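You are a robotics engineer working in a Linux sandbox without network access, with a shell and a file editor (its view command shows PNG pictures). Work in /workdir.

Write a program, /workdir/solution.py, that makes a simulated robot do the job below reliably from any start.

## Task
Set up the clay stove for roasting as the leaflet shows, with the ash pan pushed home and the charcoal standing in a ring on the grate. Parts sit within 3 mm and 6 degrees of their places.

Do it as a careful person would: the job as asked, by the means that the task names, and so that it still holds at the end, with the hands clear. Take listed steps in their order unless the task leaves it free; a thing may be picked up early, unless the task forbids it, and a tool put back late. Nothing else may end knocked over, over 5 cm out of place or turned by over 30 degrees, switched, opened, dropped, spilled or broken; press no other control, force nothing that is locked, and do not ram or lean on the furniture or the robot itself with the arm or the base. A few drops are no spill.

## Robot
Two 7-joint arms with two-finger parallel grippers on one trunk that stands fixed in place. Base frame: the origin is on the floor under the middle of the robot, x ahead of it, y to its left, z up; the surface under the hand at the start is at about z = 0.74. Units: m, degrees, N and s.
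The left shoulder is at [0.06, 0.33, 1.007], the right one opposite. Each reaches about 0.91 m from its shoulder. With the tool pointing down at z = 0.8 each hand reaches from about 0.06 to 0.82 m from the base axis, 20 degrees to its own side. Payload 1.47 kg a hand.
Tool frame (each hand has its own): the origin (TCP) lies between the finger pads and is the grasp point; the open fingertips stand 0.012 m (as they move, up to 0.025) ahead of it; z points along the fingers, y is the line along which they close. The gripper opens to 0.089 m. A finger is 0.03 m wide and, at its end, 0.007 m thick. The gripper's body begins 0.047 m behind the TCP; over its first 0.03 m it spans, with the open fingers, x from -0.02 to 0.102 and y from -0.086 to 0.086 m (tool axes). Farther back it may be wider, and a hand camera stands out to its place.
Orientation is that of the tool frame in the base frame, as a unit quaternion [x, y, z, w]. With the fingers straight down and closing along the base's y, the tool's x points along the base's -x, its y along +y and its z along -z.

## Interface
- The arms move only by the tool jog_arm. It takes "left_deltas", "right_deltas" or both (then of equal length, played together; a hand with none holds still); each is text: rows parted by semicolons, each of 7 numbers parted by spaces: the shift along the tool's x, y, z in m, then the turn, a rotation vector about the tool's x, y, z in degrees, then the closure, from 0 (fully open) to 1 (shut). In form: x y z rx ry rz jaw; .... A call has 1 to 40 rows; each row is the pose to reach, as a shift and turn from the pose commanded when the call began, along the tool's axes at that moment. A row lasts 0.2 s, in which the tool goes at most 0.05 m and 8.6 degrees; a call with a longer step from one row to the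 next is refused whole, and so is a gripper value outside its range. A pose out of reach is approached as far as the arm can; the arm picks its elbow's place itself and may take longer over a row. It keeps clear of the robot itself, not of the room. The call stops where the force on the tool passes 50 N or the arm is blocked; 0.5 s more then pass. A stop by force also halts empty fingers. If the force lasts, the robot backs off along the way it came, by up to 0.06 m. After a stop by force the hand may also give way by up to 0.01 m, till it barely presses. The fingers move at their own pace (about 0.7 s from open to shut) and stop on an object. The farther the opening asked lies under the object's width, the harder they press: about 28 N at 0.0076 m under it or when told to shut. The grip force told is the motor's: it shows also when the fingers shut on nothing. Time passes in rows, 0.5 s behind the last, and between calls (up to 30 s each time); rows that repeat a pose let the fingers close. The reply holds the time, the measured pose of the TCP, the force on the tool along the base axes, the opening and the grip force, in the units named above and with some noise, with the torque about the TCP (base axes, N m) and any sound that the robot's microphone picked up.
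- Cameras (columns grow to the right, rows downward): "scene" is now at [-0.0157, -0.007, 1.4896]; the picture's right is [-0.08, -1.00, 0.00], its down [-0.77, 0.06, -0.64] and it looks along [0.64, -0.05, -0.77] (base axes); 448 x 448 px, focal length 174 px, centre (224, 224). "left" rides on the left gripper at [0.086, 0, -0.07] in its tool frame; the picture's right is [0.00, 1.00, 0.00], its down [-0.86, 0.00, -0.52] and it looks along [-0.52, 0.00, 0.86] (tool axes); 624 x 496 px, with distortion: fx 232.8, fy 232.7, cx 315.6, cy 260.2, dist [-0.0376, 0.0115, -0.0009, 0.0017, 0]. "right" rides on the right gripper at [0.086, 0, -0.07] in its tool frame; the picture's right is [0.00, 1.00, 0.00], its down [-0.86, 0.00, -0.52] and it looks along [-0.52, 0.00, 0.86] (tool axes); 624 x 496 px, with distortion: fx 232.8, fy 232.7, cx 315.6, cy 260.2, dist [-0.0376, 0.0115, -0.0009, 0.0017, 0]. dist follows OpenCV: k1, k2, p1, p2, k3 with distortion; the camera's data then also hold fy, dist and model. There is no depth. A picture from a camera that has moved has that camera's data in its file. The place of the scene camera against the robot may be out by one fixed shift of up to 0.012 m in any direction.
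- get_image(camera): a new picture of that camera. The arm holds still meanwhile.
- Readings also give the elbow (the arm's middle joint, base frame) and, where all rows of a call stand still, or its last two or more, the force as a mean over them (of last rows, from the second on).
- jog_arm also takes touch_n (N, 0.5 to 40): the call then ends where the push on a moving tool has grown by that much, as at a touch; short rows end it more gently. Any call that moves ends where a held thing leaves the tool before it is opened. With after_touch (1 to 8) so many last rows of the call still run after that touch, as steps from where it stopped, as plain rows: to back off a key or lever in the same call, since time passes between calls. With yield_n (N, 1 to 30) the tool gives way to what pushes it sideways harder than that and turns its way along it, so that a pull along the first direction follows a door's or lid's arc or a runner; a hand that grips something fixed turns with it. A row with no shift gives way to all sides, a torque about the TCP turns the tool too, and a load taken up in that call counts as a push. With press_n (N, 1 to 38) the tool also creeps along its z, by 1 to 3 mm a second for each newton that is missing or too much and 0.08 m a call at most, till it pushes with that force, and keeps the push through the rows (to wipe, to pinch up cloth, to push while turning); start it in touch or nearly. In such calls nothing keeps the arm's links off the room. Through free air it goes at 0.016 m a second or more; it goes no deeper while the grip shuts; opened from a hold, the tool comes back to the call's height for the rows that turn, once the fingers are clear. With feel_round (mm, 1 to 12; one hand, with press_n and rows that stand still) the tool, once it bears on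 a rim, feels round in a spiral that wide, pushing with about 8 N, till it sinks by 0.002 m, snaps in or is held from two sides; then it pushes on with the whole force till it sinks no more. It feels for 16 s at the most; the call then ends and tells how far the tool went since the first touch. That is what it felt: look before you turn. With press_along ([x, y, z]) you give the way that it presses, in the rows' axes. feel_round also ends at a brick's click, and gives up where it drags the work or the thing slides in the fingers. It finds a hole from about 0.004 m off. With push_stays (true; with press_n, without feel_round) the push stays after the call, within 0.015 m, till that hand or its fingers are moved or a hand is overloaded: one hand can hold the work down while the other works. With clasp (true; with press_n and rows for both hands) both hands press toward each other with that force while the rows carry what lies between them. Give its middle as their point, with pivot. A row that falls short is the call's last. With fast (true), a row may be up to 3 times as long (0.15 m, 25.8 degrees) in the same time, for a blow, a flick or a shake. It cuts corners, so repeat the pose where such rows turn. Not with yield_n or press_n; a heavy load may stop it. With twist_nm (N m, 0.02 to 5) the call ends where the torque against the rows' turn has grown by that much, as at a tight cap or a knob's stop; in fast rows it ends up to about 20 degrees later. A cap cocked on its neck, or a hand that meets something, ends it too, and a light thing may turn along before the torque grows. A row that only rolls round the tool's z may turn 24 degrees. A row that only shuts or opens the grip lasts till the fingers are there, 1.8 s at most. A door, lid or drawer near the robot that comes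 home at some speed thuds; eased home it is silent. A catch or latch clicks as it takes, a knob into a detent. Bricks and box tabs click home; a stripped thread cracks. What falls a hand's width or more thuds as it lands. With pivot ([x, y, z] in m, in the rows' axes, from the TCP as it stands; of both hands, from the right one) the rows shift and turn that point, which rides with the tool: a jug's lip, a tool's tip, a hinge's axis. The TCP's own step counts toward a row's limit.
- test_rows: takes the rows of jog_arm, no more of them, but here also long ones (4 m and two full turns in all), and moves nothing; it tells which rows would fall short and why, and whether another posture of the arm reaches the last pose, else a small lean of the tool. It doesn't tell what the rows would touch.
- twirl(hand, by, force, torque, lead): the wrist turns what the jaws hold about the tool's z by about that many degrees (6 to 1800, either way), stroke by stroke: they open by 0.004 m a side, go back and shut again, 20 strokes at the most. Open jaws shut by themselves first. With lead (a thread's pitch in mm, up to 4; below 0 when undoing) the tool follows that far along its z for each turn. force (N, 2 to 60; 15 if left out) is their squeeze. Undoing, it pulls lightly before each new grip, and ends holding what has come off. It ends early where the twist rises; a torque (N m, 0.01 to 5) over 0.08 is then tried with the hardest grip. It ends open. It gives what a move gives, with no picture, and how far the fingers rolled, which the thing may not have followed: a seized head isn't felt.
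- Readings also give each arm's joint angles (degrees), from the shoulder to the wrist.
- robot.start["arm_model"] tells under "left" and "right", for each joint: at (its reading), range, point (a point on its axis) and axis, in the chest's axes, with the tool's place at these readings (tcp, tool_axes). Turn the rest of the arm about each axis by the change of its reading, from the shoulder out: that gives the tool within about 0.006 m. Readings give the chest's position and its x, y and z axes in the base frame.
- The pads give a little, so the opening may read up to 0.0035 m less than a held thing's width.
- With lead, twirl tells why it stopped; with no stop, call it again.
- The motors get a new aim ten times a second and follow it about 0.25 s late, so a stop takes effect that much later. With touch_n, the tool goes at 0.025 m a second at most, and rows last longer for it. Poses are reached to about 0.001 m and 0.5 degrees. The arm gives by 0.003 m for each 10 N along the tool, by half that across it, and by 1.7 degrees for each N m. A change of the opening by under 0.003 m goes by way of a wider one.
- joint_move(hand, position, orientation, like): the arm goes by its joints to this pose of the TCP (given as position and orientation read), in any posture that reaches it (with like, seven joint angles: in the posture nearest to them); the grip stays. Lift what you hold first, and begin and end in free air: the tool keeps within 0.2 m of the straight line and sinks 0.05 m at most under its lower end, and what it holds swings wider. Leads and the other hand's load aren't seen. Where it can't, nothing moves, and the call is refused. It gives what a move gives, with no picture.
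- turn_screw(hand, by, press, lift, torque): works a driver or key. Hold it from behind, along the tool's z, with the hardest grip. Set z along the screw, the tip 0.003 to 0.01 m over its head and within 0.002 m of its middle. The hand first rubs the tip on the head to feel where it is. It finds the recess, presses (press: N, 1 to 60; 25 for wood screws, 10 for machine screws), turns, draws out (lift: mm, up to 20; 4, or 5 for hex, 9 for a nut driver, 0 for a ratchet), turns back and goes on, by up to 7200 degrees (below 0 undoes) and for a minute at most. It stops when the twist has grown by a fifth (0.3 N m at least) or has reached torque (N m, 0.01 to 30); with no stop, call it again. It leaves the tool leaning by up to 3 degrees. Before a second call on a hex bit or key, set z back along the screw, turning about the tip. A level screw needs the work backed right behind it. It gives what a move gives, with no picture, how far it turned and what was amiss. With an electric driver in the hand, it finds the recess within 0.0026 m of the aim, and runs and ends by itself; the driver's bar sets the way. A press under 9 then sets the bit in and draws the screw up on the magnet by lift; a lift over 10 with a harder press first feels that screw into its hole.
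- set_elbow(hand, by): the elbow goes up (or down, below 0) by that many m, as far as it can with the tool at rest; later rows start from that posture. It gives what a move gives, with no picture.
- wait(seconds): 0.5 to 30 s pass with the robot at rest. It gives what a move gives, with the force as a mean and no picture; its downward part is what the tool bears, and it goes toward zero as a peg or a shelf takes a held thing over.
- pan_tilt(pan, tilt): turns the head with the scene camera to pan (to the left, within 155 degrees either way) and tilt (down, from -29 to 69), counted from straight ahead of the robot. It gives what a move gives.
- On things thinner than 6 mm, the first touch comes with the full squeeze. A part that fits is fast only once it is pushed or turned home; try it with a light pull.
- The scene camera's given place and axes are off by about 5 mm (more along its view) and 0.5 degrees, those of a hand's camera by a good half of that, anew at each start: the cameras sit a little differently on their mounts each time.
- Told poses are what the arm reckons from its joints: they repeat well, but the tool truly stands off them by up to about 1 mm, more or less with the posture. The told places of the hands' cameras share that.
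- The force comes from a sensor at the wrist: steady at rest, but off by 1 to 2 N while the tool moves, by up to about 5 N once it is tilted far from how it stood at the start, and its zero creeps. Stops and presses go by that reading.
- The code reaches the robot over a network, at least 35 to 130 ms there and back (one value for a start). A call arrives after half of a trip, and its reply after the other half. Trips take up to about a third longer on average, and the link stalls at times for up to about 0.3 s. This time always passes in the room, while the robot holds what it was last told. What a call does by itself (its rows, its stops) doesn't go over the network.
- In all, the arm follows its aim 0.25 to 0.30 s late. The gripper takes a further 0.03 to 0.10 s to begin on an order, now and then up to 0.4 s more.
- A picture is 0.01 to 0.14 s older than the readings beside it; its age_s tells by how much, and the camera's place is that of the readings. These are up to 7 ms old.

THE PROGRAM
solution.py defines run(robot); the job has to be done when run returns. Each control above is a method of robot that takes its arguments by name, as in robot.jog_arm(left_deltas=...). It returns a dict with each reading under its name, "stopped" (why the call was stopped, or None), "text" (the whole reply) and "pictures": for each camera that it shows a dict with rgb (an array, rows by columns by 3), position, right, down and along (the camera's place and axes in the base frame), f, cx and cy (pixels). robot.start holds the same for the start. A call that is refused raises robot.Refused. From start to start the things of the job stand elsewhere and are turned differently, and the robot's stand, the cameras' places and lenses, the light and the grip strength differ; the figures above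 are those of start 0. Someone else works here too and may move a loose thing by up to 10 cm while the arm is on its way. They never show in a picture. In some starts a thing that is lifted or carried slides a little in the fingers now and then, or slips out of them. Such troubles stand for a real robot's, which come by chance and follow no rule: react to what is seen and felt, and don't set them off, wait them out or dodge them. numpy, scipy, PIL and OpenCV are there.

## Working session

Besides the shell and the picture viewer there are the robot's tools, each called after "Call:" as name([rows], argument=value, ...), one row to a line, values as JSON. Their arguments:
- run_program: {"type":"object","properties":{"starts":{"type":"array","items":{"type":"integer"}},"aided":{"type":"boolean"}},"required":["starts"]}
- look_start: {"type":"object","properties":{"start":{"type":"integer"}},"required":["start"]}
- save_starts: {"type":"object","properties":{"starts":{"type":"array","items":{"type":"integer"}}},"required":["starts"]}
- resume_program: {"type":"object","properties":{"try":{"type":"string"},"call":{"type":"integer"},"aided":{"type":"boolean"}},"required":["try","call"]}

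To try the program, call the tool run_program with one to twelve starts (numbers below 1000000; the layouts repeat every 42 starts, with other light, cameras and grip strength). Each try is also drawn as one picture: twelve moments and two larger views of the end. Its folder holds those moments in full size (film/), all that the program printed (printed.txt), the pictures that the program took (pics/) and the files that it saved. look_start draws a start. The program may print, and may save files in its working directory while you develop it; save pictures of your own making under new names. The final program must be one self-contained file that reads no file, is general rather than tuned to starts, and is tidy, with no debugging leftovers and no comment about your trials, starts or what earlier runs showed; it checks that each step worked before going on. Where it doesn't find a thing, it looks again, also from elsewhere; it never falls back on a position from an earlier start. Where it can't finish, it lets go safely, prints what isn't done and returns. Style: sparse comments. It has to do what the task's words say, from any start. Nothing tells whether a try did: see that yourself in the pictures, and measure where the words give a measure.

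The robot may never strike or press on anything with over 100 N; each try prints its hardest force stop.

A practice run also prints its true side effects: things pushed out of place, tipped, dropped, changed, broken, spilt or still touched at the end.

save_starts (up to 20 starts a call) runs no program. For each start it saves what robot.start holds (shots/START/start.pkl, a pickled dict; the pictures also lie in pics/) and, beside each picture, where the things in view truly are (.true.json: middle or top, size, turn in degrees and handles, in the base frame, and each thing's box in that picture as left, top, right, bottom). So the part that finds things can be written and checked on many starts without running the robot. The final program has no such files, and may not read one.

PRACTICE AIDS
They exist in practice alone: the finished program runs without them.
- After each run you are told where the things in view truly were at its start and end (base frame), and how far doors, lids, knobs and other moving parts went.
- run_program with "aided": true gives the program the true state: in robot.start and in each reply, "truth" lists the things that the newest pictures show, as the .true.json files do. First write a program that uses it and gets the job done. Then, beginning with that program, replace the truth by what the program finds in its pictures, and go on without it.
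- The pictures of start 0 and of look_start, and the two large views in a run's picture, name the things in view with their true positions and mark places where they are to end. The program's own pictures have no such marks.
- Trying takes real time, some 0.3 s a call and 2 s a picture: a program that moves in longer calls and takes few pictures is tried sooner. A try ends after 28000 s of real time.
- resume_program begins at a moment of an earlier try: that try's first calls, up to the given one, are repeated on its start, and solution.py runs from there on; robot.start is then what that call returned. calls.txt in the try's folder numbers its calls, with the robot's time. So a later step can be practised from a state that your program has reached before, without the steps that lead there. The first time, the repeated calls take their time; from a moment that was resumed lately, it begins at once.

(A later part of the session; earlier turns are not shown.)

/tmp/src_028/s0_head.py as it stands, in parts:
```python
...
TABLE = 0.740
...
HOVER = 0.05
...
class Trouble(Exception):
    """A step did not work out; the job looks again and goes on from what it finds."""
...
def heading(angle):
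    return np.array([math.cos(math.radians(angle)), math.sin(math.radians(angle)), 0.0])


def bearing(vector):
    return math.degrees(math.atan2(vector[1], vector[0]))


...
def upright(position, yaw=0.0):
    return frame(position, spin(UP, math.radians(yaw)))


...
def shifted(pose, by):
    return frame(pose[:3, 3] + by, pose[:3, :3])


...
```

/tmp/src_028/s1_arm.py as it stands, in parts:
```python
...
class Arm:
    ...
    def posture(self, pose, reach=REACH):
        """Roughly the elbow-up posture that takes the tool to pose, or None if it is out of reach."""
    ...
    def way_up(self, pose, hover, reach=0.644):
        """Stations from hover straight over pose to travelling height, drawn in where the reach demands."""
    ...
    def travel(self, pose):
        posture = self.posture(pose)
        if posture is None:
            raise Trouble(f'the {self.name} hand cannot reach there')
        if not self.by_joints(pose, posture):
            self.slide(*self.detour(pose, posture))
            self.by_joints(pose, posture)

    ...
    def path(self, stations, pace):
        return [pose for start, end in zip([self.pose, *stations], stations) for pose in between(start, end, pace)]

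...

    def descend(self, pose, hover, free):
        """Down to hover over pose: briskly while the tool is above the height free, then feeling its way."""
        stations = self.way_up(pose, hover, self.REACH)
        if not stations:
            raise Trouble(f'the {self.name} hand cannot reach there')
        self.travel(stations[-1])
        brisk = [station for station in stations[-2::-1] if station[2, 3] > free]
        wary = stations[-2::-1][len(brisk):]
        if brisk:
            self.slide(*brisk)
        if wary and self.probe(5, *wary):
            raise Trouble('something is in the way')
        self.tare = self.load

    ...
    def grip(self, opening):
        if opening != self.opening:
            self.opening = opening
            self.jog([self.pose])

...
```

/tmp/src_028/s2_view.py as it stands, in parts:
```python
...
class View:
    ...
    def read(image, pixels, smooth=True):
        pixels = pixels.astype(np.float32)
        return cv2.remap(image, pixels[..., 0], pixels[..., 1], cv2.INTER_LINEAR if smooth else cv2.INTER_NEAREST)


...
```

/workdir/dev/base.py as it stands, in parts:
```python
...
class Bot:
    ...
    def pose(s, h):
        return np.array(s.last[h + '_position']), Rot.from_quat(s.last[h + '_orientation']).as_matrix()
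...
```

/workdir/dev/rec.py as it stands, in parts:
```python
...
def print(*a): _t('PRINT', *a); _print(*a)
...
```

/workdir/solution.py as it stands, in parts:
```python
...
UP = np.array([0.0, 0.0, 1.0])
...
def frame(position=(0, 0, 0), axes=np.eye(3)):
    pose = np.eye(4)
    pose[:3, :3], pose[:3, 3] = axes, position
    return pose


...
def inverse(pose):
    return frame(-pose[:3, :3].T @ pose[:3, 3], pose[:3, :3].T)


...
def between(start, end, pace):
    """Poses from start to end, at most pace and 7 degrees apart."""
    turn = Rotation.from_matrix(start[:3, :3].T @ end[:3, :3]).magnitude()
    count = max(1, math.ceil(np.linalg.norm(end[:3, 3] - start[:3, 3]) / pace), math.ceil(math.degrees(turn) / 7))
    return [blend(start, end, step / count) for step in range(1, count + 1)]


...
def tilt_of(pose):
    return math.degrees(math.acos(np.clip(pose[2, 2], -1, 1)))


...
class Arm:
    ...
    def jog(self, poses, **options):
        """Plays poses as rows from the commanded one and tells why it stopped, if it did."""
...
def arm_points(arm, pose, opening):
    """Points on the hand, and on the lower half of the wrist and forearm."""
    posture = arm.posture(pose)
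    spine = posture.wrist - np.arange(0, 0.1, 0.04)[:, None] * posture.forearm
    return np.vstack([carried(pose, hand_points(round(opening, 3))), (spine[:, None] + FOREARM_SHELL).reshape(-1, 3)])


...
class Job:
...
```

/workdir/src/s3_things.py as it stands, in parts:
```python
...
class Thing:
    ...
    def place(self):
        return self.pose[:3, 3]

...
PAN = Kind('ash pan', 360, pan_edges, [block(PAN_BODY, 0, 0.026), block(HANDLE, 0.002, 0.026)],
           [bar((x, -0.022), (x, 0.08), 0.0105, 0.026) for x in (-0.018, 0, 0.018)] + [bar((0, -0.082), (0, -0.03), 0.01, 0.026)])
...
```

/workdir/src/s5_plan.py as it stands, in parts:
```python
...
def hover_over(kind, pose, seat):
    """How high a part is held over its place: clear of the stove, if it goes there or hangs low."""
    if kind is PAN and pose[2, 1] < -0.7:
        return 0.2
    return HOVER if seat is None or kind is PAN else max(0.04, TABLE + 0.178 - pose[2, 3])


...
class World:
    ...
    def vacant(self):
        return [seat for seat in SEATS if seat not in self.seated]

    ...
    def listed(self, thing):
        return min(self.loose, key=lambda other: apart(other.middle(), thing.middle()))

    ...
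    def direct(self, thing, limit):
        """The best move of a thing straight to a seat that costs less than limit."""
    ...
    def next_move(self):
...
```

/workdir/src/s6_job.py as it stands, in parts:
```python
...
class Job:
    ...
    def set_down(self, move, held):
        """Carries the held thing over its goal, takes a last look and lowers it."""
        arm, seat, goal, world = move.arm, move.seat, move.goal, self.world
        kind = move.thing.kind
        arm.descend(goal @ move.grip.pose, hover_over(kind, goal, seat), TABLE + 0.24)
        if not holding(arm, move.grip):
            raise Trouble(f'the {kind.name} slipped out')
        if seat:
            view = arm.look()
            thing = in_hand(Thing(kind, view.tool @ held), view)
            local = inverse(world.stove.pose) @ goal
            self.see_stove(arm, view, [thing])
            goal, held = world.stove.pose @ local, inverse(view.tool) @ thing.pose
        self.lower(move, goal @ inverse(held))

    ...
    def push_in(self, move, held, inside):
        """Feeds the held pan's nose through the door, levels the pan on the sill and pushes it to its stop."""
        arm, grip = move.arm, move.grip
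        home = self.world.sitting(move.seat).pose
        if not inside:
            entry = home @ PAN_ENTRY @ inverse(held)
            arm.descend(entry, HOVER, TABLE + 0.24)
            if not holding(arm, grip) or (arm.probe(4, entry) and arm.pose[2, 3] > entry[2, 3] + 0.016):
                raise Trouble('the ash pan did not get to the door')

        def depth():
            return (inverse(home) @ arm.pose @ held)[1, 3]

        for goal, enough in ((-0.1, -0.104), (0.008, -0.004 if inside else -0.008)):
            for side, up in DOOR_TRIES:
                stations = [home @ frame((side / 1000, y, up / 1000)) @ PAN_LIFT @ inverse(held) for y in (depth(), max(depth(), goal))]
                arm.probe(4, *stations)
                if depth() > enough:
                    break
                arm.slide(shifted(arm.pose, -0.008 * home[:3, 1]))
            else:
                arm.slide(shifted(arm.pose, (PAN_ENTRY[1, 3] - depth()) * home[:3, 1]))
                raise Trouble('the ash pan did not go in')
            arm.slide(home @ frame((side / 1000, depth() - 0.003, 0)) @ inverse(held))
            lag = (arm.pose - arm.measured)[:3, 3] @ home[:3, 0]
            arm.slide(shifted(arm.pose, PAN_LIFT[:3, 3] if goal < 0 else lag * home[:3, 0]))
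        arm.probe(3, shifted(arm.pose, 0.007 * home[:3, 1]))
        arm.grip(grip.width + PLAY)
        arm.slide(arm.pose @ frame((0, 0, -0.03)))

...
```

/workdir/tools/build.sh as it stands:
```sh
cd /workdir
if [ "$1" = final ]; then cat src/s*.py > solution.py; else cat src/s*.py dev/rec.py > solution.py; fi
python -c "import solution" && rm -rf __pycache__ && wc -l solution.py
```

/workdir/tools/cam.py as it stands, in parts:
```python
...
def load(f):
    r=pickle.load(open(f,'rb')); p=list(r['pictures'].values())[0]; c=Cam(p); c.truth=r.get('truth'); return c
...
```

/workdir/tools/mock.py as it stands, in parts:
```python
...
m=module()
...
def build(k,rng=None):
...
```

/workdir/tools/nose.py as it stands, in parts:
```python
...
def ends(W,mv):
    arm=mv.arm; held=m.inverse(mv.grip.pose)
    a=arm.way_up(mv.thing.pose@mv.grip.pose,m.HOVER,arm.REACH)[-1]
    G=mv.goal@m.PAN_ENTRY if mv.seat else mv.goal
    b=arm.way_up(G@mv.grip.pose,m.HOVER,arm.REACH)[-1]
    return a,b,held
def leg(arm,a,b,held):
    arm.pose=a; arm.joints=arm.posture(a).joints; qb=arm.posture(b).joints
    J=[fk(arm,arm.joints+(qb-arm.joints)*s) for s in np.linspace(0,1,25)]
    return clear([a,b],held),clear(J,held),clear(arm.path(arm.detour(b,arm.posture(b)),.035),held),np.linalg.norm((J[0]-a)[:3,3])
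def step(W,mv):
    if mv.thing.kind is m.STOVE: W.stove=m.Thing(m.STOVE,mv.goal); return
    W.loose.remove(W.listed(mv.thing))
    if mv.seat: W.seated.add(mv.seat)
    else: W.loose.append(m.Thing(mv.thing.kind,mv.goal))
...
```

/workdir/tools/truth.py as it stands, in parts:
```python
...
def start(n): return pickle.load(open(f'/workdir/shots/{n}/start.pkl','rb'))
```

```bash
cd /workdir; cp -r src /tmp/src_032; python - <<'EOF'
import re
p='src/s1_arm.py'; s=open(p).read()
s=s.replace('''    def descend(self, pose, hover, free):
        """Down to hover over pose: briskly while the tool is above the height free, then feeling its way."""
        stations = self.way_up(pose, hover, self.REACH)
        if not stations:
            raise Trouble(f'the {self.name} hand cannot reach there')
        self.travel(stations[-1])
''','''    def swing(self, pose):
        """On the way to pose, turns a long thing out in front, where it cannot meet the other shoulder."""
        if abs(self.posture(pose).joints[6] - self.joints[6]) > 60:
            for end in (self.pose, pose):
                across = -self.side * bearing(end[:3, 3] - self.WRIST * end[:3, 2] - self.shoulder)
                if across > 45:
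                    self.travel(upright(self.shoulder, self.side * (across - 35)) @ shifted(end, -self.shoulder))

    def descend(self, pose, hover, free, long_load=False):
        """Down to hover over pose: briskly while the tool is above the height free, then feeling its way."""
        stations = self.way_up(pose, hover, self.REACH)
        if not stations:
            raise Trouble(f'the {self.name} hand cannot reach there')
        if long_load:
            self.swing(stations[-1])
        self.travel(stations[-1])
''')
open(p,'w').write(s)
p='src/s6_job.py'; s=open(p).read()
s=s.replace("arm.descend(goal @ move.grip.pose, hover_over(kind, goal, seat), TABLE + 0.24)","arm.descend(goal @ move.grip.pose, hover_over(kind, goal, seat), TABLE + 0.24, long_load=kind is PAN)")
s=s.replace("arm.descend(entry, HOVER, TABLE + 0.24)","arm.descend(entry, HOVER, TABLE + 0.24, long_load=True)")
open(p,'w').write(s)
EOF
bash tools/build.sh
cat > tools/nose2.py <<'EOF'
import sys; sys.path.insert(0,'/workdir/tools')
from nose import *
rng=np.random.default_rng(1)
def route(arm,a,b):
    arm.pose=a; arm.joints=arm.posture(a).joints; vias=[a]
    arm.travel=vias.append; arm.swing(b); del arm.travel
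    return vias+[b]
def judge(W,mv):
    a,b,held=ends(W,mv); V=route(mv.arm,a,b)
    old=leg(mv.arm,a,b,held); new=np.min([leg(mv.arm,p,q,held) for p,q in zip(V,V[1:])],0)
    return '%s%s v%d %.2f/%.2f->%.2f/%.2f'%('P' if mv.seat else '~',mv.arm.name[0],len(V)-2,old[1],old[2],new[1],new[2])
for k in range(int(sys.argv[1]),42,2):
    W=build(k); out=[]
    while W.vacant()[0].kind is m.PAN:
        mv=W.next_move()
        if mv.thing.kind is m.PAN:
            out.append(judge(W,mv))
            if mv.seat and mv.thing.place[0]<.55:
                th=W.listed(mv.thing); P=th.pose.copy()
                for _ in range(2):
                    W.loose.remove(th); th=m.Thing(m.PAN,m.shifted(P,.09*m.heading(rng.uniform(100,260)))); W.loose.append(th)
                    v=W.direct(th,9)
                    if v: out.append('*'+judge(W,v))
                break
        step(W,mv)
    print(k,' | '.join(out),flush=True)
EOF
export OMP_NUM_THREADS=1; python tools/nose2.py 0 > /tmp/n0 2>&1 & python tools/nose2.py 1 > /tmp/n1 2>&1; wait; sort -n /tmp/n0 /tmp/n1
```

```text
1909 solution.py
0 Pl v0 0.24/0.37->0.24/0.37
1 Pl v0 0.38/0.31->0.38/0.31
2 ~l v0 0.64/0.64->0.64/0.64 | Pr v0 0.36/0.36->0.36/0.36
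3 ~l v0 0.27/0.28->0.27/0.28 | Pr v1 0.39/0.29->0.39/0.30 | *Pr v1 0.29/0.22->0.29/0.22 | *Pr v0 0.42/0.31->0.42/0.31
4 Pl v0 0.20/0.33->0.20/0.33
5 ~l v0 0.39/0.39->0.39/0.39 | Pl v0 0.37/0.31->0.37/0.31 | *Pl v0 0.39/0.31->0.39/0.31
6 ~l v0 0.37/0.32->0.37/0.32 | Pr v1 0.31/0.30->0.31/0.31 | *Pr v1 0.23/0.23->0.23/0.24 | *Pr v1 0.27/0.26->0.27/0.26
7 Pr v1 0.49/0.27->0.49/0.27
8 ~l v0 0.48/0.31->0.48/0.31 | Pl v1 0.20/0.25->0.20/0.30
9 ~l v0 0.30/0.30->0.30/0.30 | Pl v0 0.27/0.25->0.27/0.25
10 ~l v1 0.23/0.23->0.23/0.23 | Pr v0 0.24/0.24->0.24/0.24 | *Pr v0 0.16/0.17->0.16/0.17
11 ~l v1 0.40/0.40->0.40/0.40 | Pr v0 0.41/0.44->0.41/0.44
12 ~l v0 0.41/0.41->0.41/0.41 | Pl v1 0.23/0.26->0.23/0.29
13 ~l v0 0.36/0.37->0.36/0.37 | Pl v0 0.37/0.40->0.37/0.40 | *Pl v0 0.35/0.38->0.35/0.38
14 ~l v0 0.33/0.33->0.33/0.33 | Pl v1 0.17/0.22->0.17/0.29 | *Pl v1 0.17/0.16->0.17/0.22 | *Pl v1 0.17/0.20->0.17/0.28
15 Pr v0 0.53/0.51->0.53/0.51 | *Pr v0 0.44/0.46->0.44/0.46 | *Pr v0 0.45/0.43->0.45/0.43
16 ~l v0 0.32/0.32->0.32/0.32 | Pl v0 0.31/0.32->0.31/0.32 | *Pl v0 0.22/0.25->0.22/0.25 | *Pl v0 0.23/0.24->0.23/0.24
17 Pr v1 0.45/0.31->0.45/0.31
18 ~l v0 0.29/0.29->0.29/0.29 | Pl v0 0.29/0.31->0.29/0.31 | *Pl v0 0.20/0.25->0.20/0.25
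19 ~l v0 0.25/0.25->0.25/0.25 | Pr v0 0.39/0.26->0.39/0.26
20 ~l v0 0.39/0.39->0.39/0.39 | Pr v0 0.35/0.31->0.35/0.31
21 ~l v0 0.32/0.32->0.32/0.32 | Pl v0 0.24/0.34->0.24/0.34 | *Pr v2 0.10/0.03->0.26/0.23
22 ~l v0 0.56/0.56->0.56/0.56 | Pl v0 0.44/0.31->0.44/0.31
23 ~l v0 0.35/0.35->0.35/0.35 | Pr v2 0.21/0.18->0.21/0.31 | *Pr v2 0.16/0.13->0.21/0.28
24 ~l v0 0.49/0.50->0.49/0.50 | Pr v0 0.31/0.32->0.31/0.32
25 Pl v0 0.32/0.35->0.32/0.35 | *Pl v0 0.26/0.29->0.26/0.29 | *Pl v0 0.25/0.28->0.25/0.28
26 ~l v0 0.68/0.64->0.68/0.64 | Pr v0 0.33/0.33->0.33/0.33
27 ~l v0 0.32/0.32->0.32/0.32 | Pr v1 0.31/0.28->0.31/0.30 | *Pr v1 0.24/0.22->0.24/0.23 | *Pr v1 0.25/0.22->0.25/0.25
28 ~l v0 0.56/0.56->0.56/0.56 | Pl v1 0.24/0.25->0.24/0.29
29 ~l v0 0.29/0.29->0.29/0.29 | Pl v0 0.28/0.31->0.28/0.31 | *Pl v0 0.19/0.23->0.19/0.23 | *Pl v0 0.26/0.31->0.26/0.31
30 ~l v0 0.28/0.28->0.28/0.28 | Pr v0 0.38/0.31->0.38/0.31 | *Pr v0 0.31/0.25->0.31/0.25 | *Pr v0 0.29/0.22->0.29/0.22
31 Pr v1 0.43/0.31->0.43/0.31
32 ~l v0 0.36/0.36->0.36/0.36 | Pr v1 0.30/0.31->0.30/0.31 | *Pr v1 0.22/0.30->0.22/0.31 | *Pr v1 0.21/0.29->0.21/0.30
33 ~l v1 0.37/0.30->0.37/0.30 | Pr v0 0.29/0.29->0.29/0.29 | *Pr v0 0.25/0.25->0.25/0.25 | *Pr v0 0.22/0.21->0.22/0.21
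34 ~l v0 0.37/0.37->0.37/0.37 | Pl v0 0.36/0.37->0.36/0.37 | *Pl v0 0.29/0.33->0.29/0.33 | *Pl v0 0.28/0.32->0.28/0.32
35 ~l v0 0.42/0.37->0.42/0.37 | Pr v0 0.27/0.26->0.27/0.26 | *Pr v0 0.23/0.22->0.23/0.22
36 Pr v1 0.46/0.31->0.46/0.31
37 ~l v0 0.47/0.47->0.47/0.47 | Pr v1 0.37/0.31->0.37/0.31
38 Pr v1 0.49/0.31->0.49/0.31
39 ~l v0 0.44/0.44->0.44/0.44 | Pl v1 0.35/0.24->0.35/0.27 | *Pl v1 0.31/0.22->0.31/0.24 | *Pl v1 0.31/0.25->0.31/0.29
40 Pl v0 0.41/0.27->0.41/0.27
41 ~l v0 0.62/0.65->0.62/0.65 | Pl v0 0.29/0.30->0.29/0.30
```

```bash
cd /workdir; ls -d runs/*start37* runs/*start79*; ls dev; python - <<'EOF'
import pickle
L=pickle.load(open('/workdir/dev/layouts.pkl','rb'))
for t in L[37]:
    if 'rest' in t['name'] or 'tray' in t['name'] or 'grill' in t['name']: print({k:v for k,v in t.items() if k!='box'})
EOF
sed -n 1,110p src/s3_things.py
```

```text
runs/015_start37
runs/016_start79
runs/017_start79
runs/018_start79
runs/019_start79
runs/027_start37
runs/029_start79
runs/030_start79
base.py
base2.py
base3.py
e1.py
e2.py
e3.py
e4.py
e5.py
e6.py
e7.py
exp_head.py
exp_wedge.py
exp_wedge2.py
exp_wedge3.py
exp_wedge4.py
inject.py
inject2.py
inject3.py
kin.py
layouts.pkl
leaf.pkl
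mounts.pkl
rec.py
resume.py
{'name': 'pot rest', 'centre': [0.495, -0.415, 0.758], 'size': [0.025, 0.025, 0.024], 'yaw': -134.0, 'tilt': 0, 'foot_top_z': [0.746, 0.77]}
{'name': 'pot rest', 'centre': [0.567, -0.365, 0.757], 'size': [0.025, 0.025, 0.024], 'yaw': -36.0, 'tilt': 0, 'foot_top_z': [0.745, 0.769]}
{'name': 'pot rest', 'centre': [0.482, -0.171, 0.752], 'size': [0.025, 0.025, 0.024], 'yaw': -1.0, 'tilt': 0, 'foot_top_z': [0.74, 0.764]}
{'name': 'round grill', 'centre': [0.708, -0.38, 0.759], 'size': [0.196, 0.196, 0.028], 'yaw': -89.0, 'tilt': 0, 'foot_top_z': [0.745, 0.773]}


# ---------------------------------------------------------------- the things

@dataclass(frozen=True, eq=False)
class Kind:
    """A sort of thing, in a frame at the middle of its foot.

    period is the turn after which it looks the same, solids are its convex parts, and bulks are upright
    obstacles around it: rows of two ends on top, a radius and, for a ring wall, the ring's radius.
    """
    name: str
    period: float
    edges: Callable
    solids: list
    bulks: list


@dataclass(eq=False)
class Thing:
    kind: Kind
    pose: np.ndarray

    @property
    def place(self):
        return self.pose[:3, 3]

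    @property
    def yaw(self):
        return yaw_of(self.pose)

    @property
    def lying(self):
        return tilt_of(self.pose) > 50

    def solids(self):
        return [carried(self.pose, solid) for solid in self.kind.solids]

    def middle(self):
        return self.solids()[0].mean(0)

    def top(self):
        return np.vstack(self.solids())[:, 2].max()

    def bulks(self):
        rows = np.array(self.kind.bulks, float)
        a, b = carried(self.pose, rows[:, :3]), carried(self.pose, rows[:, 3:6])
        tops = np.full(len(rows), self.top()) if self.lying else b[:, 2]
        return np.c_[a[:, :2], b[:, :2], rows[:, 6:], tops]


def block(outline, z0, z1):
    return np.vstack([at_height(outline, z0), at_height(outline, z1)])


def post(radius, top, centre=(0, 0), ring=0.0):
    return (*centre, top, *centre, top, radius, ring)


def bar(start, end, radius, top):
    return (*start, top, *end, top, radius, 0)


PINS = polygon(0.0875, 3, 90)
HEXAGON = polygon(0.0178, 6, 30)
BORE = loop(polygon(0.0039, 12), 0.0547, DARK)
HANDLE = rectangle(-0.0087, 0.0087, -0.0885, -0.0637)
PAN_BODY = rectangle(-0.028, 0.028, -0.031, 0.089)
PAN_MOUTH = loop(rectangle(-0.0251, 0.0251, -0.0281, 0.0862), 0.0254, DARK)
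GRATE_HOLES = np.vstack([loop(polygon(0.0033, 8, 0, hole), 0.0128, DARK)
                         for hole in np.vstack([polygon(0.024, 6), polygon(0.0468, 12)])])
GRILL_RING = np.vstack([loop(polygon(0.0981, 48), 0.0026, EITHER), loop(polygon(0.079, 48), 0.002, EITHER)])
GRILL_BARS = np.arange(-4, 5) * 0.017
GRILL_TAB = block(rectangle(-0.016, 0.016, -0.004, 0.004), 0, 0.028)
TRAY_OUTLINE = rectangle(-0.128, 0.128, -0.168, 0.168)
BOARD = np.array([[-0.208, -0.075, 0.002], [0.208, -0.075, 0.002], [0.208, 0.075, 0.265], [-0.208, 0.075, 0.265]])


def stove_edges(eye, pins=PINS):
    return np.vstack([loop(polygon(0.0776, 60), 0.1498, DARK), prism(polygon(0.0984, 60), 0.1325, 0.148, eye, CLAY)] +
                     [prism(polygon(0.0037, 8, 0, pin), 0.150, 0.159, eye, PLAIN) for pin in pins])


def pan_edges(eye):
    return np.vstack([PAN_MOUTH if eye[2] > 0.045 else prism(PAN_BODY, 0, 0.026, eye, EITHER), handle_edges(eye)])


def grate_edges(eye):
    return np.vstack([prism(polygon(0.0636, 48), 0.004, 0.013, eye, CLAY), GRATE_HOLES])


def briquette_edges(eye):
    outline = prism(HEXAGON, 0, 0.0547, eye, DARK)
    return np.vstack([outline, BORE]) if 0.08 < eye[2] < 0.2 else outline


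def briquette_top(eye):
    return np.vstack([loop(HEXAGON, 0.0547, COAL), BORE])


def handle_edges(eye):
    return prism(HANDLE, 0.0023, 0.0257, eye, CLAY)


def rest_edges(eye):
    edges = prism(polygon(0.012, 20), 0, 0.0236, eye, CLAY)
    edges[:, [0, 1, 3, 4]] *= 1 - 4.6 * edges[:, [2, 2, 5, 5]]
    return edges
```

```bash
cd /workdir; cat dev/resume.py; for f in dev/exp_wedge.py dev/exp_wedge2.py dev/exp_wedge3.py dev/exp_wedge4.py; do echo "=== $f"; cat $f; done; for r in 017 018 019 029 030; do echo == $r; cat runs/${r}_start79/printed.txt | cut -c1-170 | head -40; done; python - <<'EOF'
import pickle
L=pickle.load(open('/workdir/dev/layouts.pkl','rb'))
for t in L[37]: print(t['name'],t['centre'],t['yaw'],t['size'])
EOF
```

```text
_run1 = run
def run(robot):
    base = pickle.load(open('/workdir/shots/0/start.pkl', 'rb'))
    start = {**base, **robot.start}
    start['pictures'] = {h: robot.get_image(camera=h)['pictures'][h] for h in ('left', 'right')}
    robot.start = start
    _run1(robot)
=== dev/exp_wedge.py


def run(robot):
    job = Job(robot)
    job.survey()
    world = job.world
    thing = [t for t in world.loose if world.leans(t)][0]
    move = world.relay(thing)
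    thing = job.take(move)
    arm = move.arm
    start = arm.pose
    print('pose', np.round(start, 4).tolist())
    for z in (0.002, 0.004, 0.006, 0.009, 0.012, 0.016, 0):
        arm.slide(shifted(start, z * UP))
        robot.wait(seconds=1)
    robot.get_image(camera=arm.name)
=== dev/exp_wedge2.py


def run(robot):
    job, arm = resumed(robot, 'right', 0)
    arm.grip(0.04)
    top = frame((0.4965, -0.414, 0.80), arm.pose[:3, :3])
    arm.slide(shifted(arm.pose, 0.03 * UP), top)
    arm.grip(0)
    arm.probe(3, shifted(top, -0.02 * UP))
    touch = arm.pose
    for depth in (0.002, 0.005, 0.008, 0.011, 0.013):
        arm.jog(between(arm.pose, shifted(touch, -depth * UP), 0.001))
        arm.pose = shifted(touch, -depth * UP)
        truth = robot.get_image(camera='right')['truth']
        print(depth, [(t['centre'], t['foot_top_z']) for t in truth if t['name'] == 'pot rest' and t['centre'][1] < -0.39])
    arm.pose = arm.measured
    arm.slide(shifted(touch, 0.05 * UP))
    arm.grip(0.08)
    truth = robot.get_image(camera='right')['truth']
    print([(t['centre'], t['foot_top_z']) for t in truth if t['name'] == 'pot rest' and t['centre'][1] < -0.39])
=== dev/exp_wedge3.py


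def run(robot):
    job, right = resumed(robot, 'right', 0)
    left = job.arms[0]
    left.grip(0)
    tip = np.array([0.522, -0.345, TRAY_FLOOR])
    mine = arm_points(right, right.pose, 0.024)
    best = None
    for yaw in range(0, 360, 10):
        for pitch in (30, 38, 45, -30, -38, -45, -52):
            pose = tool_pose(tip + 0.015 * abs(math.sin(math.radians(pitch))) * UP, yaw, pitch) @ frame((0, 0, -fingertip(0)))
            if strain(left, pose) < 3 and left.way_up(pose, 0.05):
                points = arm_points(left, pose, 0)
                if points[np.linalg.norm(points - tip, axis=1) > 0.05, 2].min() > 0.768:
                    gap = np.linalg.norm(points[:, None] - mine[::2], axis=2).min()
                    if best is None or gap > best[0]:
                        best = gap, yaw, pitch, pose
    print(best[:3])
    pose = best[3]
    away = -pose[:3, 2] * (1, 1, 0)
    away /= np.linalg.norm(away)
    left.descend(shifted(pose, 0.08 * away), 0.05, TABLE + 0.2)
    left.slide(shifted(pose, 0.05 * UP))
    print('touch', left.probe(3, shifted(pose, -0.01 * UP)), left.measured[:3, 3])
    left.jog([left.pose] * 8, press_n=25, push_stays=True, press_along=(-left.pose[2, :3]).tolist())
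    print('left load', left.load)
    start = right.pose
    for z in np.arange(0.002, 0.025, 0.002):
        right.jog([shifted(start, z * UP)] * 3)
        right.pose = shifted(start, z * UP)
        reply = robot.get_image(camera='right')
        print(round(z, 3), 'load', right.load, 'z', right.measured[2, 3].round(4), 'w', right.width, 'left', reply.get('left_wrist_force'),
              [(t['name'], t['centre'], t['tilt']) for t in reply['truth'] if t['centre'][1] < -0.37 and t['name'] in ('pot rest', 'grill tray')])
        if right.load > 30 or right.width < 0.01:
            break
=== dev/exp_wedge4.py


def run(robot):
    job, arm = resumed(robot, 'right', 0)
    arm.grip(0.04)
    arm.slide(shifted(arm.pose, 0.04 * UP))
    pose = tool_pose((0.496, -0.414, 0.7555), 1, 0) @ frame((0, 0, -fingertip(0.024)))
    arm.slide(shifted(pose, 0.04 * UP))
    print('touch', arm.probe(3, pose))
    arm.grip(0)
    pivot = frame((0.496, -0.414, 0.75))
    held = inverse(pivot) @ arm.pose
    for lift, angle in ((0.003, 0), (0.003, 6), (0.003, -6), (0.004, 12), (0.005, -12), (0.006, 12), (0.007, -12), (0.008, 18), (0.009, -18), (0.01, 0)):
        target = shifted(pivot, lift * UP) @ twist([0, 0, 0, math.radians(angle), 0, 0]) @ held
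        rows = between(arm.pose, target, 0.002) + [target] * 2
        arm.jog(rows)
        arm.pose = target
        reply = robot.get_image(camera='right')
        print(lift, angle, 'load', arm.load, 'w', arm.width, robot.wait(seconds=0.5)['right_moment'],
              [(t['name'], t['centre'], t['tilt']) for t in reply['truth'] if t['centre'][1] < -0.37 and t['name'] in ('pot rest', 'grill tray')])
        if arm.width < 0.01:
            break
== 017
== 018
0.002 [([0.496, -0.414, 0.758], [0.746, 0.77])]
0.005 [([0.496, -0.414, 0.758], [0.746, 0.77])]
0.008 [([0.496, -0.414, 0.758], [0.746, 0.77])]
0.011 [([0.496, -0.414, 0.758], [0.746, 0.77])]
0.013 [([0.497, -0.414, 0.758], [0.745, 0.77])]
 run
    arm.slide(shifted(touch, 0.05 * UP))
    ~~~~~~~~~^^^^^^^^^^^^^^^^^^^^^^^^^^^
  File "solution.py", line 264, in slide
    self.follow(self.path(stations, 0.035))
    ~~~~~~~~~~~^^^^^^^^^^^^^^^^^^^^^^^^^^^^
  File "solution.py", line 269, in follow
    self.arrive(rows[-1], self.jog(rows))
    ~~~~~~~~~~~^^^^^^^^^^^^^^^^^^^^^^^^^^
  File "solution.py", line 244, in arrive
    raise Trouble(f'a thing slipped out of the {self.name} hand' if stopped and 'left the tool' in stopped else
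                  f'the {self.name} arm stopped short')
<run_path>.Trouble: the right arm stopped short

== 019
Looking again, as the right arm stopped short.
Looking again, as the right arm stopped short.
Looking again, as the pot rest is stuck fast.
Not in place: 1 pot rest, 1 grill
== 029
(np.float64(0.012683790122039983), 280, 30)
touch True [ 0.5199 -0.333   0.7732]
left load -24.7
0.002 load 4.5 z 0.7729 w 0.0245 left None [('pot rest', [0.497, -0.415, 0.758], 0), ('grill tray', [0.665, -0.381, 0.747], 0)]
0.004 load 8.9 z 0.7729 w 0.0245 left None [('pot rest', [0.497, -0.415, 0.758], 0), ('grill tray', [0.665, -0.381, 0.747], 0)]
0.006 load 9.5 z 0.7747 w 0.0245 left None [('pot rest', [0.497, -0.415, 0.758], 0), ('grill tray', [0.665, -0.381, 0.747], 0)]
0.008 load 12.1 z 0.7763 w 0.0241 left None [('pot rest', [0.497, -0.416, 0.758], 0), ('grill tray', [0.665, -0.382, 0.747], 0)]
0.01 load 12.2 z 0.7782 w 0.0241 left None [('pot rest', [0.497, -0.416, 0.758], 0), ('grill tray', [0.665, -0.382, 0.747], 0)]
0.012 load 12.3 z 0.78 w 0.0241 left None [('pot rest', [0.497, -0.416, 0.758], 0), ('grill tray', [0.665, -0.382, 0.747], 0)]
0.014 load 12.5 z 0.7822 w 0.0235 left None [('pot rest', [0.497, -0.416, 0.758], 0), ('grill tray', [0.665, -0.383, 0.747], 0)]
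0.016 load 14.2 z 0.7826 w 0.0235 left None [('pot rest', [0.497, -0.416, 0.758], 0), ('grill tray', [0.665, -0.383, 0.747], 0)]
0.018 load 14.7 z 0.784 w 0.0235 left None [('pot rest', [0.496, -0.416, 0.758], 0), ('grill tray', [0.665, -0.384, 0.747], 0)]
0.02 load 16.6 z 0.7854 w 0.0235 left None [('pot rest', [0.496, -0.417, 0.759], 0), ('grill tray', [0.665, -0.384, 0.747], 0)]
0.022 load 18.5 z 0.7863 w 0.0231 left None [('pot rest', [0.496, -0.417, 0.759], 0), ('grill tray', [0.664, -0.385, 0.747], 0)]
0.024 load 18.7 z 0.7878 w 0.0231 left None [('pot rest', [0.495, -0.417, 0.76], 1), ('grill tray', [0.664, -0.385, 0.748], 0)]
== 030
touch False
0.003 0 load 3.7 w 0.0241 [0.0, -0.05, 0.02] [('pot rest', [0.496, -0.414, 0.76], 0), ('grill tray', [0.664, -0.38, 0.748], 0)]
0.003 6 load 3.5 w 0.0245 [-0.06, -0.03, 0.01] [('pot rest', [0.496, -0.415, 0.759], 1), ('grill tray', [0.664, -0.38, 0.748], 0)]
0.003 -6 load 3.6 w 0.0245 [0.1, -0.09, 0.0] [('pot rest', [0.496, -0.412, 0.759], 0), ('grill tray', [0.664, -0.379, 0.747], 0)]
0.004 12 load -2.6 w 0.0248 [-0.08, -0.02, 0.01] [('pot rest', [0.496, -0.415, 0.758], 1), ('grill tray', [0.664, -0.381, 0.747], 0)]
0.005 -12 load -5.0 w 0.0245 [0.04, 0.03, 0.03] [('pot rest', [0.496, -0.412, 0.758], 0), ('grill tray', [0.664, -0.379, 0.747], 0)]
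0.006 12 load -3.3 w 0.0245 [-0.06, -0.03, 0.0] [('pot rest', [0.496, -0.414, 0.758], 1), ('grill tray', [0.664, -0.38, 0.747], 0)]
0.007 -12 load -5.1 w 0.0241 [0.02, 0.0, -0.04] [('pot rest', [0.496, -0.413, 0.758], 0), ('grill tray', [0.664, -0.379, 0.747], 0)]
0.008 18 load -4.2 w 0.0231 [0.06, 0.0, 0.0] [('pot rest', [0.496, -0.415, 0.758], 1), ('grill tray', [0.664, -0.38, 0.747], 0)]
0.009 -18 load -3.9 w 0.0 [-0.02, -0.05, 0.0] [('pot rest', [0.496, -0.414, 0.758], 1), ('grill tray', [0.664, -0.38, 0.747], 0)]
clay stove [0.703, -0.029, 0.821] -86.0 [0.198, 0.198, 0.162]
ash pan [0.76, 0.171, 0.758] -95.0 [0.056, 0.178, 0.026]
clay grate [0.791, 0.296, 0.762] -95.0 [0.128, 0.128, 0.034]
charcoal briquette [0.675, 0.447, 0.767] -58.0 [0.031, 0.036, 0.055]
charcoal briquette [0.458, 0.045, 0.767] 45.0 [0.031, 0.036, 0.055]
charcoal briquette [0.564, 0.315, 0.772] -139.0 [0.031, 0.036, 0.055]
charcoal briquette [0.636, 0.341, 0.772] 23.0 [0.031, 0.036, 0.055]
charcoal briquette [0.428, 0.364, 0.767] 154.0 [0.031, 0.036, 0.055]
charcoal briquette [0.428, -0.059, 0.767] 91.0 [0.031, 0.036, 0.055]
pot rest [0.495, -0.415, 0.758] -134.0 [0.025, 0.025, 0.024]
pot rest [0.567, -0.365, 0.757] -36.0 [0.025, 0.025, 0.024]
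pot rest [0.482, -0.171, 0.752] -1.0 [0.025, 0.025, 0.024]
round grill [0.708, -0.38, 0.759] -89.0 [0.196, 0.196, 0.028]
```

```bash
cd /workdir; grep -n -A14 "def resumed" runs/029_start79/solution.py; head -5 runs/029_start79/calls.txt; tail -3 runs/029_start79/calls.txt; wc -l runs/01[6-9]_start79/calls.txt runs/029_start79/calls.txt runs/030_start79/calls.txt; sed -n '20,45p' runs/029_start79/calls.txt | tr '\n' ';'; ls runs/029_start79/pics | tail -5
```

```text
1798:def resumed(robot, name, opening):
1799-    import pickle
1800-    robot.start = {**pickle.load(open('/workdir/shots/0/start.pkl', 'rb')), **robot.start} if 'arm_model' not in robot.start else robot.start
1801-    job = Job(robot)
1802-    arm = job.arms[name == 'right']
1803-    arm.opening = opening
1804-    return job, arm
1805-
1806-
1807-def run(robot):
1808-    job, right = resumed(robot, 'right', 0)
1809-    left = job.arms[0]
1810-    left.grip(0)
1811-    tip = np.array([0.522, -0.345, TRAY_FLOOR])
1812-    mine = arm_points(right, right.pose, 0.024)
1 4.6 s joint_move
2 8.2 s joint_move
3 8.2 s get_image
4 10.4 s joint_move
5 10.5 s get_image
55 92.8 s get_image
56 94.1 s jog_arm
57 94.2 s get_image
   41 runs/016_start79/calls.txt
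   37 runs/017_start79/calls.txt
   41 runs/018_start79/calls.txt
  379 runs/019_start79/calls.txt
   57 runs/029_start79/calls.txt
   58 runs/030_start79/calls.txt
  613 total
20 42.4 s jog_arm;21 45.0 s joint_move;22 46.8 s jog_arm;23 53.6 s jog_arm;24 53.6 s get_image;25 56.4 s jog_arm;26 57.6 s jog_arm;27 59.3 s jog_arm;28 63.3 s joint_move;29 65.1 s jog_arm;30 71.7 s jog_arm;31 73.0 s jog_arm;32 76.0 s jog_arm;33 78.3 s jog_arm;34 79.5 s jog_arm;35 79.6 s get_image;36 80.8 s jog_arm;37 80.9 s get_image;38 82.2 s jog_arm;39 82.2 s get_image;40 83.5 s jog_arm;41 83.6 s get_image;42 84.8 s jog_arm;43 84.9 s get_image;44 86.1 s jog_arm;45 86.2 s get_image;066_right.png
068_right.json
068_right.png
071_right.json
071_right.png
```

```bash
cd /workdir; cat > dev/exp_wedge5.py <<'EOF'


def run(robot):
    import pickle
    robot.start = {**pickle.load(open('/workdir/shots/0/start.pkl', 'rb')), **robot.start}
    job = Job(robot)
    left, right = job.arms
    left.opening = right.opening = 0
    print('left', left.load, left.pose[:3, 3], 'right', right.pose[:3, 3], tilt_of(right.pose), bearing(right.pose[:3, 1]), right.joints[6])
    theirs = arm_points(left, left.pose, 0)
    pivot = frame((0.4965, -0.4145, 0.75))
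    held = inverse(pivot) @ right.pose
    def at(angle, lift): return shifted(pivot, lift * UP) @ upright((0, 0, 0), angle) @ held
    free = [a for a in range(-60, 61, 5) if right.posture(at(a, 0)) and np.linalg.norm(theirs[::2, None] - arm_points(right, at(a, 0), 0.024)[::2], axis=2).min() > 0.009]
    print('free', free)
    low = high = 0
    while low - 5 in free: low -= 5
    while high + 5 in free: high += 5
    for k in range(14):
        target = at(high if k % 2 else low, 0.003 + 0.0013 * k)
        stopped = right.jog(between(right.pose, target, 0.002) + [target] * 3)
        right.pose = target
        reply = robot.wait(seconds=0.5)
        truth = robot.get_image(camera='right')['truth']
        print(k, stopped and stopped[:40], 'load', right.load, 'z', right.measured[2, 3].round(4), 'w', right.width, 'M', reply['right_moment'], 'left', reply['left_wrist_force'],
              [(t['centre'], t['yaw'], t['tilt']) for t in truth if t['centre'][1] < -0.37 and t['name'] in ('pot rest', 'grill tray')])
        if right.width < 0.01:
            break
EOF
cat src/s*.py dev/exp_wedge5.py > solution.py
```

```text
(no output)
```

Call:
resume_program(try="029_start79", call=33, aided=true)

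```text
start 79: the program ran to its end; ended at 141 s after 42 calls; force stops 0; side effects: stove right is still touched; picture: runs/033_start79/film.png
truly, at the start (base frame, m): clay stove middle [0.703, -0.029, 0.821], turned -86.0 degrees; ash pan middle [0.76, 0.171, 0.758], turned -95.0 degrees; clay grate middle [0.791, 0.297, 0.762], turned -95.0 degrees; charcoal briquette middle [0.675, 0.447, 0.767], turned -58.0 degrees; charcoal briquette middle [0.458, 0.045, 0.767], turned 45.0 degrees; charcoal briquette middle [0.564, 0.315, 0.772], turned -139.0 degrees; charcoal briquette middle [0.635, 0.341, 0.772], turned 23.0 degrees; charcoal briquette middle [0.428, 0.364, 0.767], turned 154.0 degrees; charcoal briquette middle [0.428, -0.059, 0.767], turned 91.0 degrees; pot rest middle [0.496, -0.414, 0.758], turned -134.0 degrees; pot rest middle [0.567, -0.364, 0.757], turned -36.0 degrees; pot rest middle [0.482, -0.171, 0.752], turned -1.0 degrees; round grill middle [0.709, -0.379, 0.759], turned -89.0 degrees; charcoal tray middle [0.699, 0.26, 0.747], turned -95.0 degrees
truly, at the end (base frame, m): clay stove middle [0.703, -0.029, 0.821], turned -86.0 degrees; ash pan middle [0.76, 0.171, 0.758], turned -95.0 degrees; clay grate middle [0.791, 0.297, 0.762], turned -95.0 degrees; charcoal briquette middle [0.675, 0.447, 0.767], turned -58.0 degrees; charcoal briquette middle [0.458, 0.045, 0.767], turned 45.0 degrees; charcoal briquette middle [0.564, 0.315, 0.772], turned -139.0 degrees; charcoal briquette middle [0.635, 0.341, 0.772], turned 23.0 degrees; charcoal briquette middle [0.428, 0.364, 0.767], turned 154.0 degrees; charcoal briquette middle [0.428, -0.059, 0.767], turned 91.0 degrees; pot rest middle [0.493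, -0.415, 0.758], turned -140.0 degrees; pot rest middle [0.57, -0.373, 0.757], turned -42.0 degrees; pot rest middle [0.482, -0.171, 0.752], turned -1.0 degrees; round grill middle [0.709, -0.397, 0.759], turned -93.0 degrees; grill tray middle [0.664, -0.399, 0.747], turned -95.0 degrees; stove leaflet middle [0.945, -0.35, 0.873], turned -90.0 degrees
ight hand): the held load 1.7 z 0.7763 w 0.0235 M [-0.15, -0.05, -0.45] left [-2.1, 4.0, 24.3] [([0.493, -0.415, 0.758], -140.0, 0), ([0.57, -0.373, 0.757], -42.0, 0), ([0.664, -0.399, 0.747], -95.0, 0)]
2 None load -4.0 z 0.7788 w 0.0241 M [0.05, 0.06, 0.19] left [-1.9, 3.4, 24.0] [([0.493, -0.415, 0.758], -140.0, 0), ([0.57, -0.373, 0.757], -42.0, 0), ([0.664, -0.399, 0.747], -95.0, 0)]
3 None load -0.4 z 0.7787 w 0.0235 M [0.0, 0.01, -0.31] left [-2.4, 3.6, 24.1] [([0.493, -0.415, 0.758], -140.0, 0), ([0.57, -0.373, 0.757], -42.0, 0), ([0.664, -0.399, 0.747], -95.0, 0)]
4 None load -1.6 z 0.7799 w 0.0241 M [-0.01, 0.02, 0.16] left [-2.1, 3.5, 23.8] [([0.493, -0.415, 0.758], -140.0, 0), ([0.57, -0.373, 0.757], -42.0, 0), ([0.664, -0.399, 0.747], -95.0, 0)]
5 None load 0.4 z 0.7811 w 0.0235 M [-0.01, 0.0, -0.23] left [-1.9, 3.8, 24.1] [([0.493, -0.415, 0.758], -140.0, 0), ([0.57, -0.373, 0.757], -42.0, 0), ([0.664, -0.399, 0.747], -95.0, 0)]
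6 None load 1.3 z 0.7816 w 0.0241 M [-0.02, -0.04, 0.11] left [-2.0, 3.8, 24.1] [([0.493, -0.415, 0.758], -140.0, 0), ([0.57, -0.373, 0.757], -42.0, 0), ([0.664, -0.399, 0.747], -95.0, 0)]
7 None load 6.7 z 0.7818 w 0.0235 M [0.0, 0.02, -0.17] left [-2.2, 3.9, 24.5] [([0.493, -0.415, 0.758], -140.0, 0), ([0.57, -0.373, 0.757], -42.0, 0), ([0.664, -0.399, 0.747], -95.0, 0)]
8 None load 2.1 z 0.7846 w 0.0235 M [-0.01, -0.03, 0.23] left [-1.8, 3.6, 24.2] [([0.493, -0.415, 0.758], -140.0, 0), ([0.57, -0.373, 0.757], -42.0, 0), ([0.664, -0.399, 0.747], -95.0, 0)]
9 None load -1.1 z 0.7867 w 0.0231 M [0.0, 0.04, -0.23] left [-1.8, 3.6, 24.1] [([0.493, -0.415, 0.758], -140.0, 0), ([0.57, -0.373, 0.757], -42.0, 0), ([0.664, -0.399, 0.747], -95.0, 0)]
10 None load 1.1 z 0.7879 w 0.0231 M [0.03, -0.12, 0.19] left [-1.8, 3.6, 24.1] [([0.493, -0.415, 0.758], -140.0, 0), ([0.57, -0.373, 0.757], -42.0, 0), ([0.664, -0.399, 0.747], -95.0, 0)]
11 None load -2.0 z 0.7892 w 0.0228 M [0.03, 0.02, -0.23] left [-2.0, 3.5, 24.0] [([0.493, -0.415, 0.758], -140.0, 0), ([0.57, -0.373, 0.757], -42.0, 0), ([0.664, -0.399, 0.747], -95.0, 0)]
12 None load -1.8 z 0.7906 w 0.0231 M [-0.01, -0.01, 0.19] left [-1.7, 3.4, 24.2] [([0.493, -0.415, 0.758], -140.0, 0), ([0.57, -0.373, 0.757], -42.0, 0), ([0.664, -0.399, 0.747], -95.0, 0)]
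13 stopped in row 14 (right hand): the held load 0.3 z 0.7941 w 0.0 M [0.0, -0.06, 0.0] left [-1.9, 3.3, 24.3] [([0.493, -0.415, 0.758], -140.0, 0), ([0.57, -0.373, 0.757], -42.0, 0), ([0.664, -0.399, 0.747], -95.0, 0)]
```

```bash
cd /workdir; bash tools/build.sh final; python -m pyflakes solution.py 2>/dev/null; grep -nE "print\(|open\(|pickle|truth|#" solution.py | cut -c1-170; awk '{ if (length($0)>150) print FILENAME": "FNR": "length($0) }' solution.py; md5sum solution.py
```

```text
1833 solution.py
27:# ---------------------------------------------------------------- geometry
158:# ---------------------------------------------------------------- arms
336:# ---------------------------------------------------------------- pictures and edges
535:# ---------------------------------------------------------------- the things
683:# Beside the table; its frame lies midway between the trays.
731:# ---------------------------------------------------------------- finding the things
958:# ---------------------------------------------------------------- planning
1466:# ---------------------------------------------------------------- the job
1768:                held[1, 3] = 0  # the fingers have centred it
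1813:                print(f'Looking again, as {trouble}.')
1831:        print(f'The hands could not be parked: {trouble}.')
1833:    print('Not in place: ' + ', '.join(f'{count} {name}' for name, count in missing.items()) if missing else 'The stove is set up.')
8e4eeda568fc1a1239a246dc2ab869c9  solution.py
```

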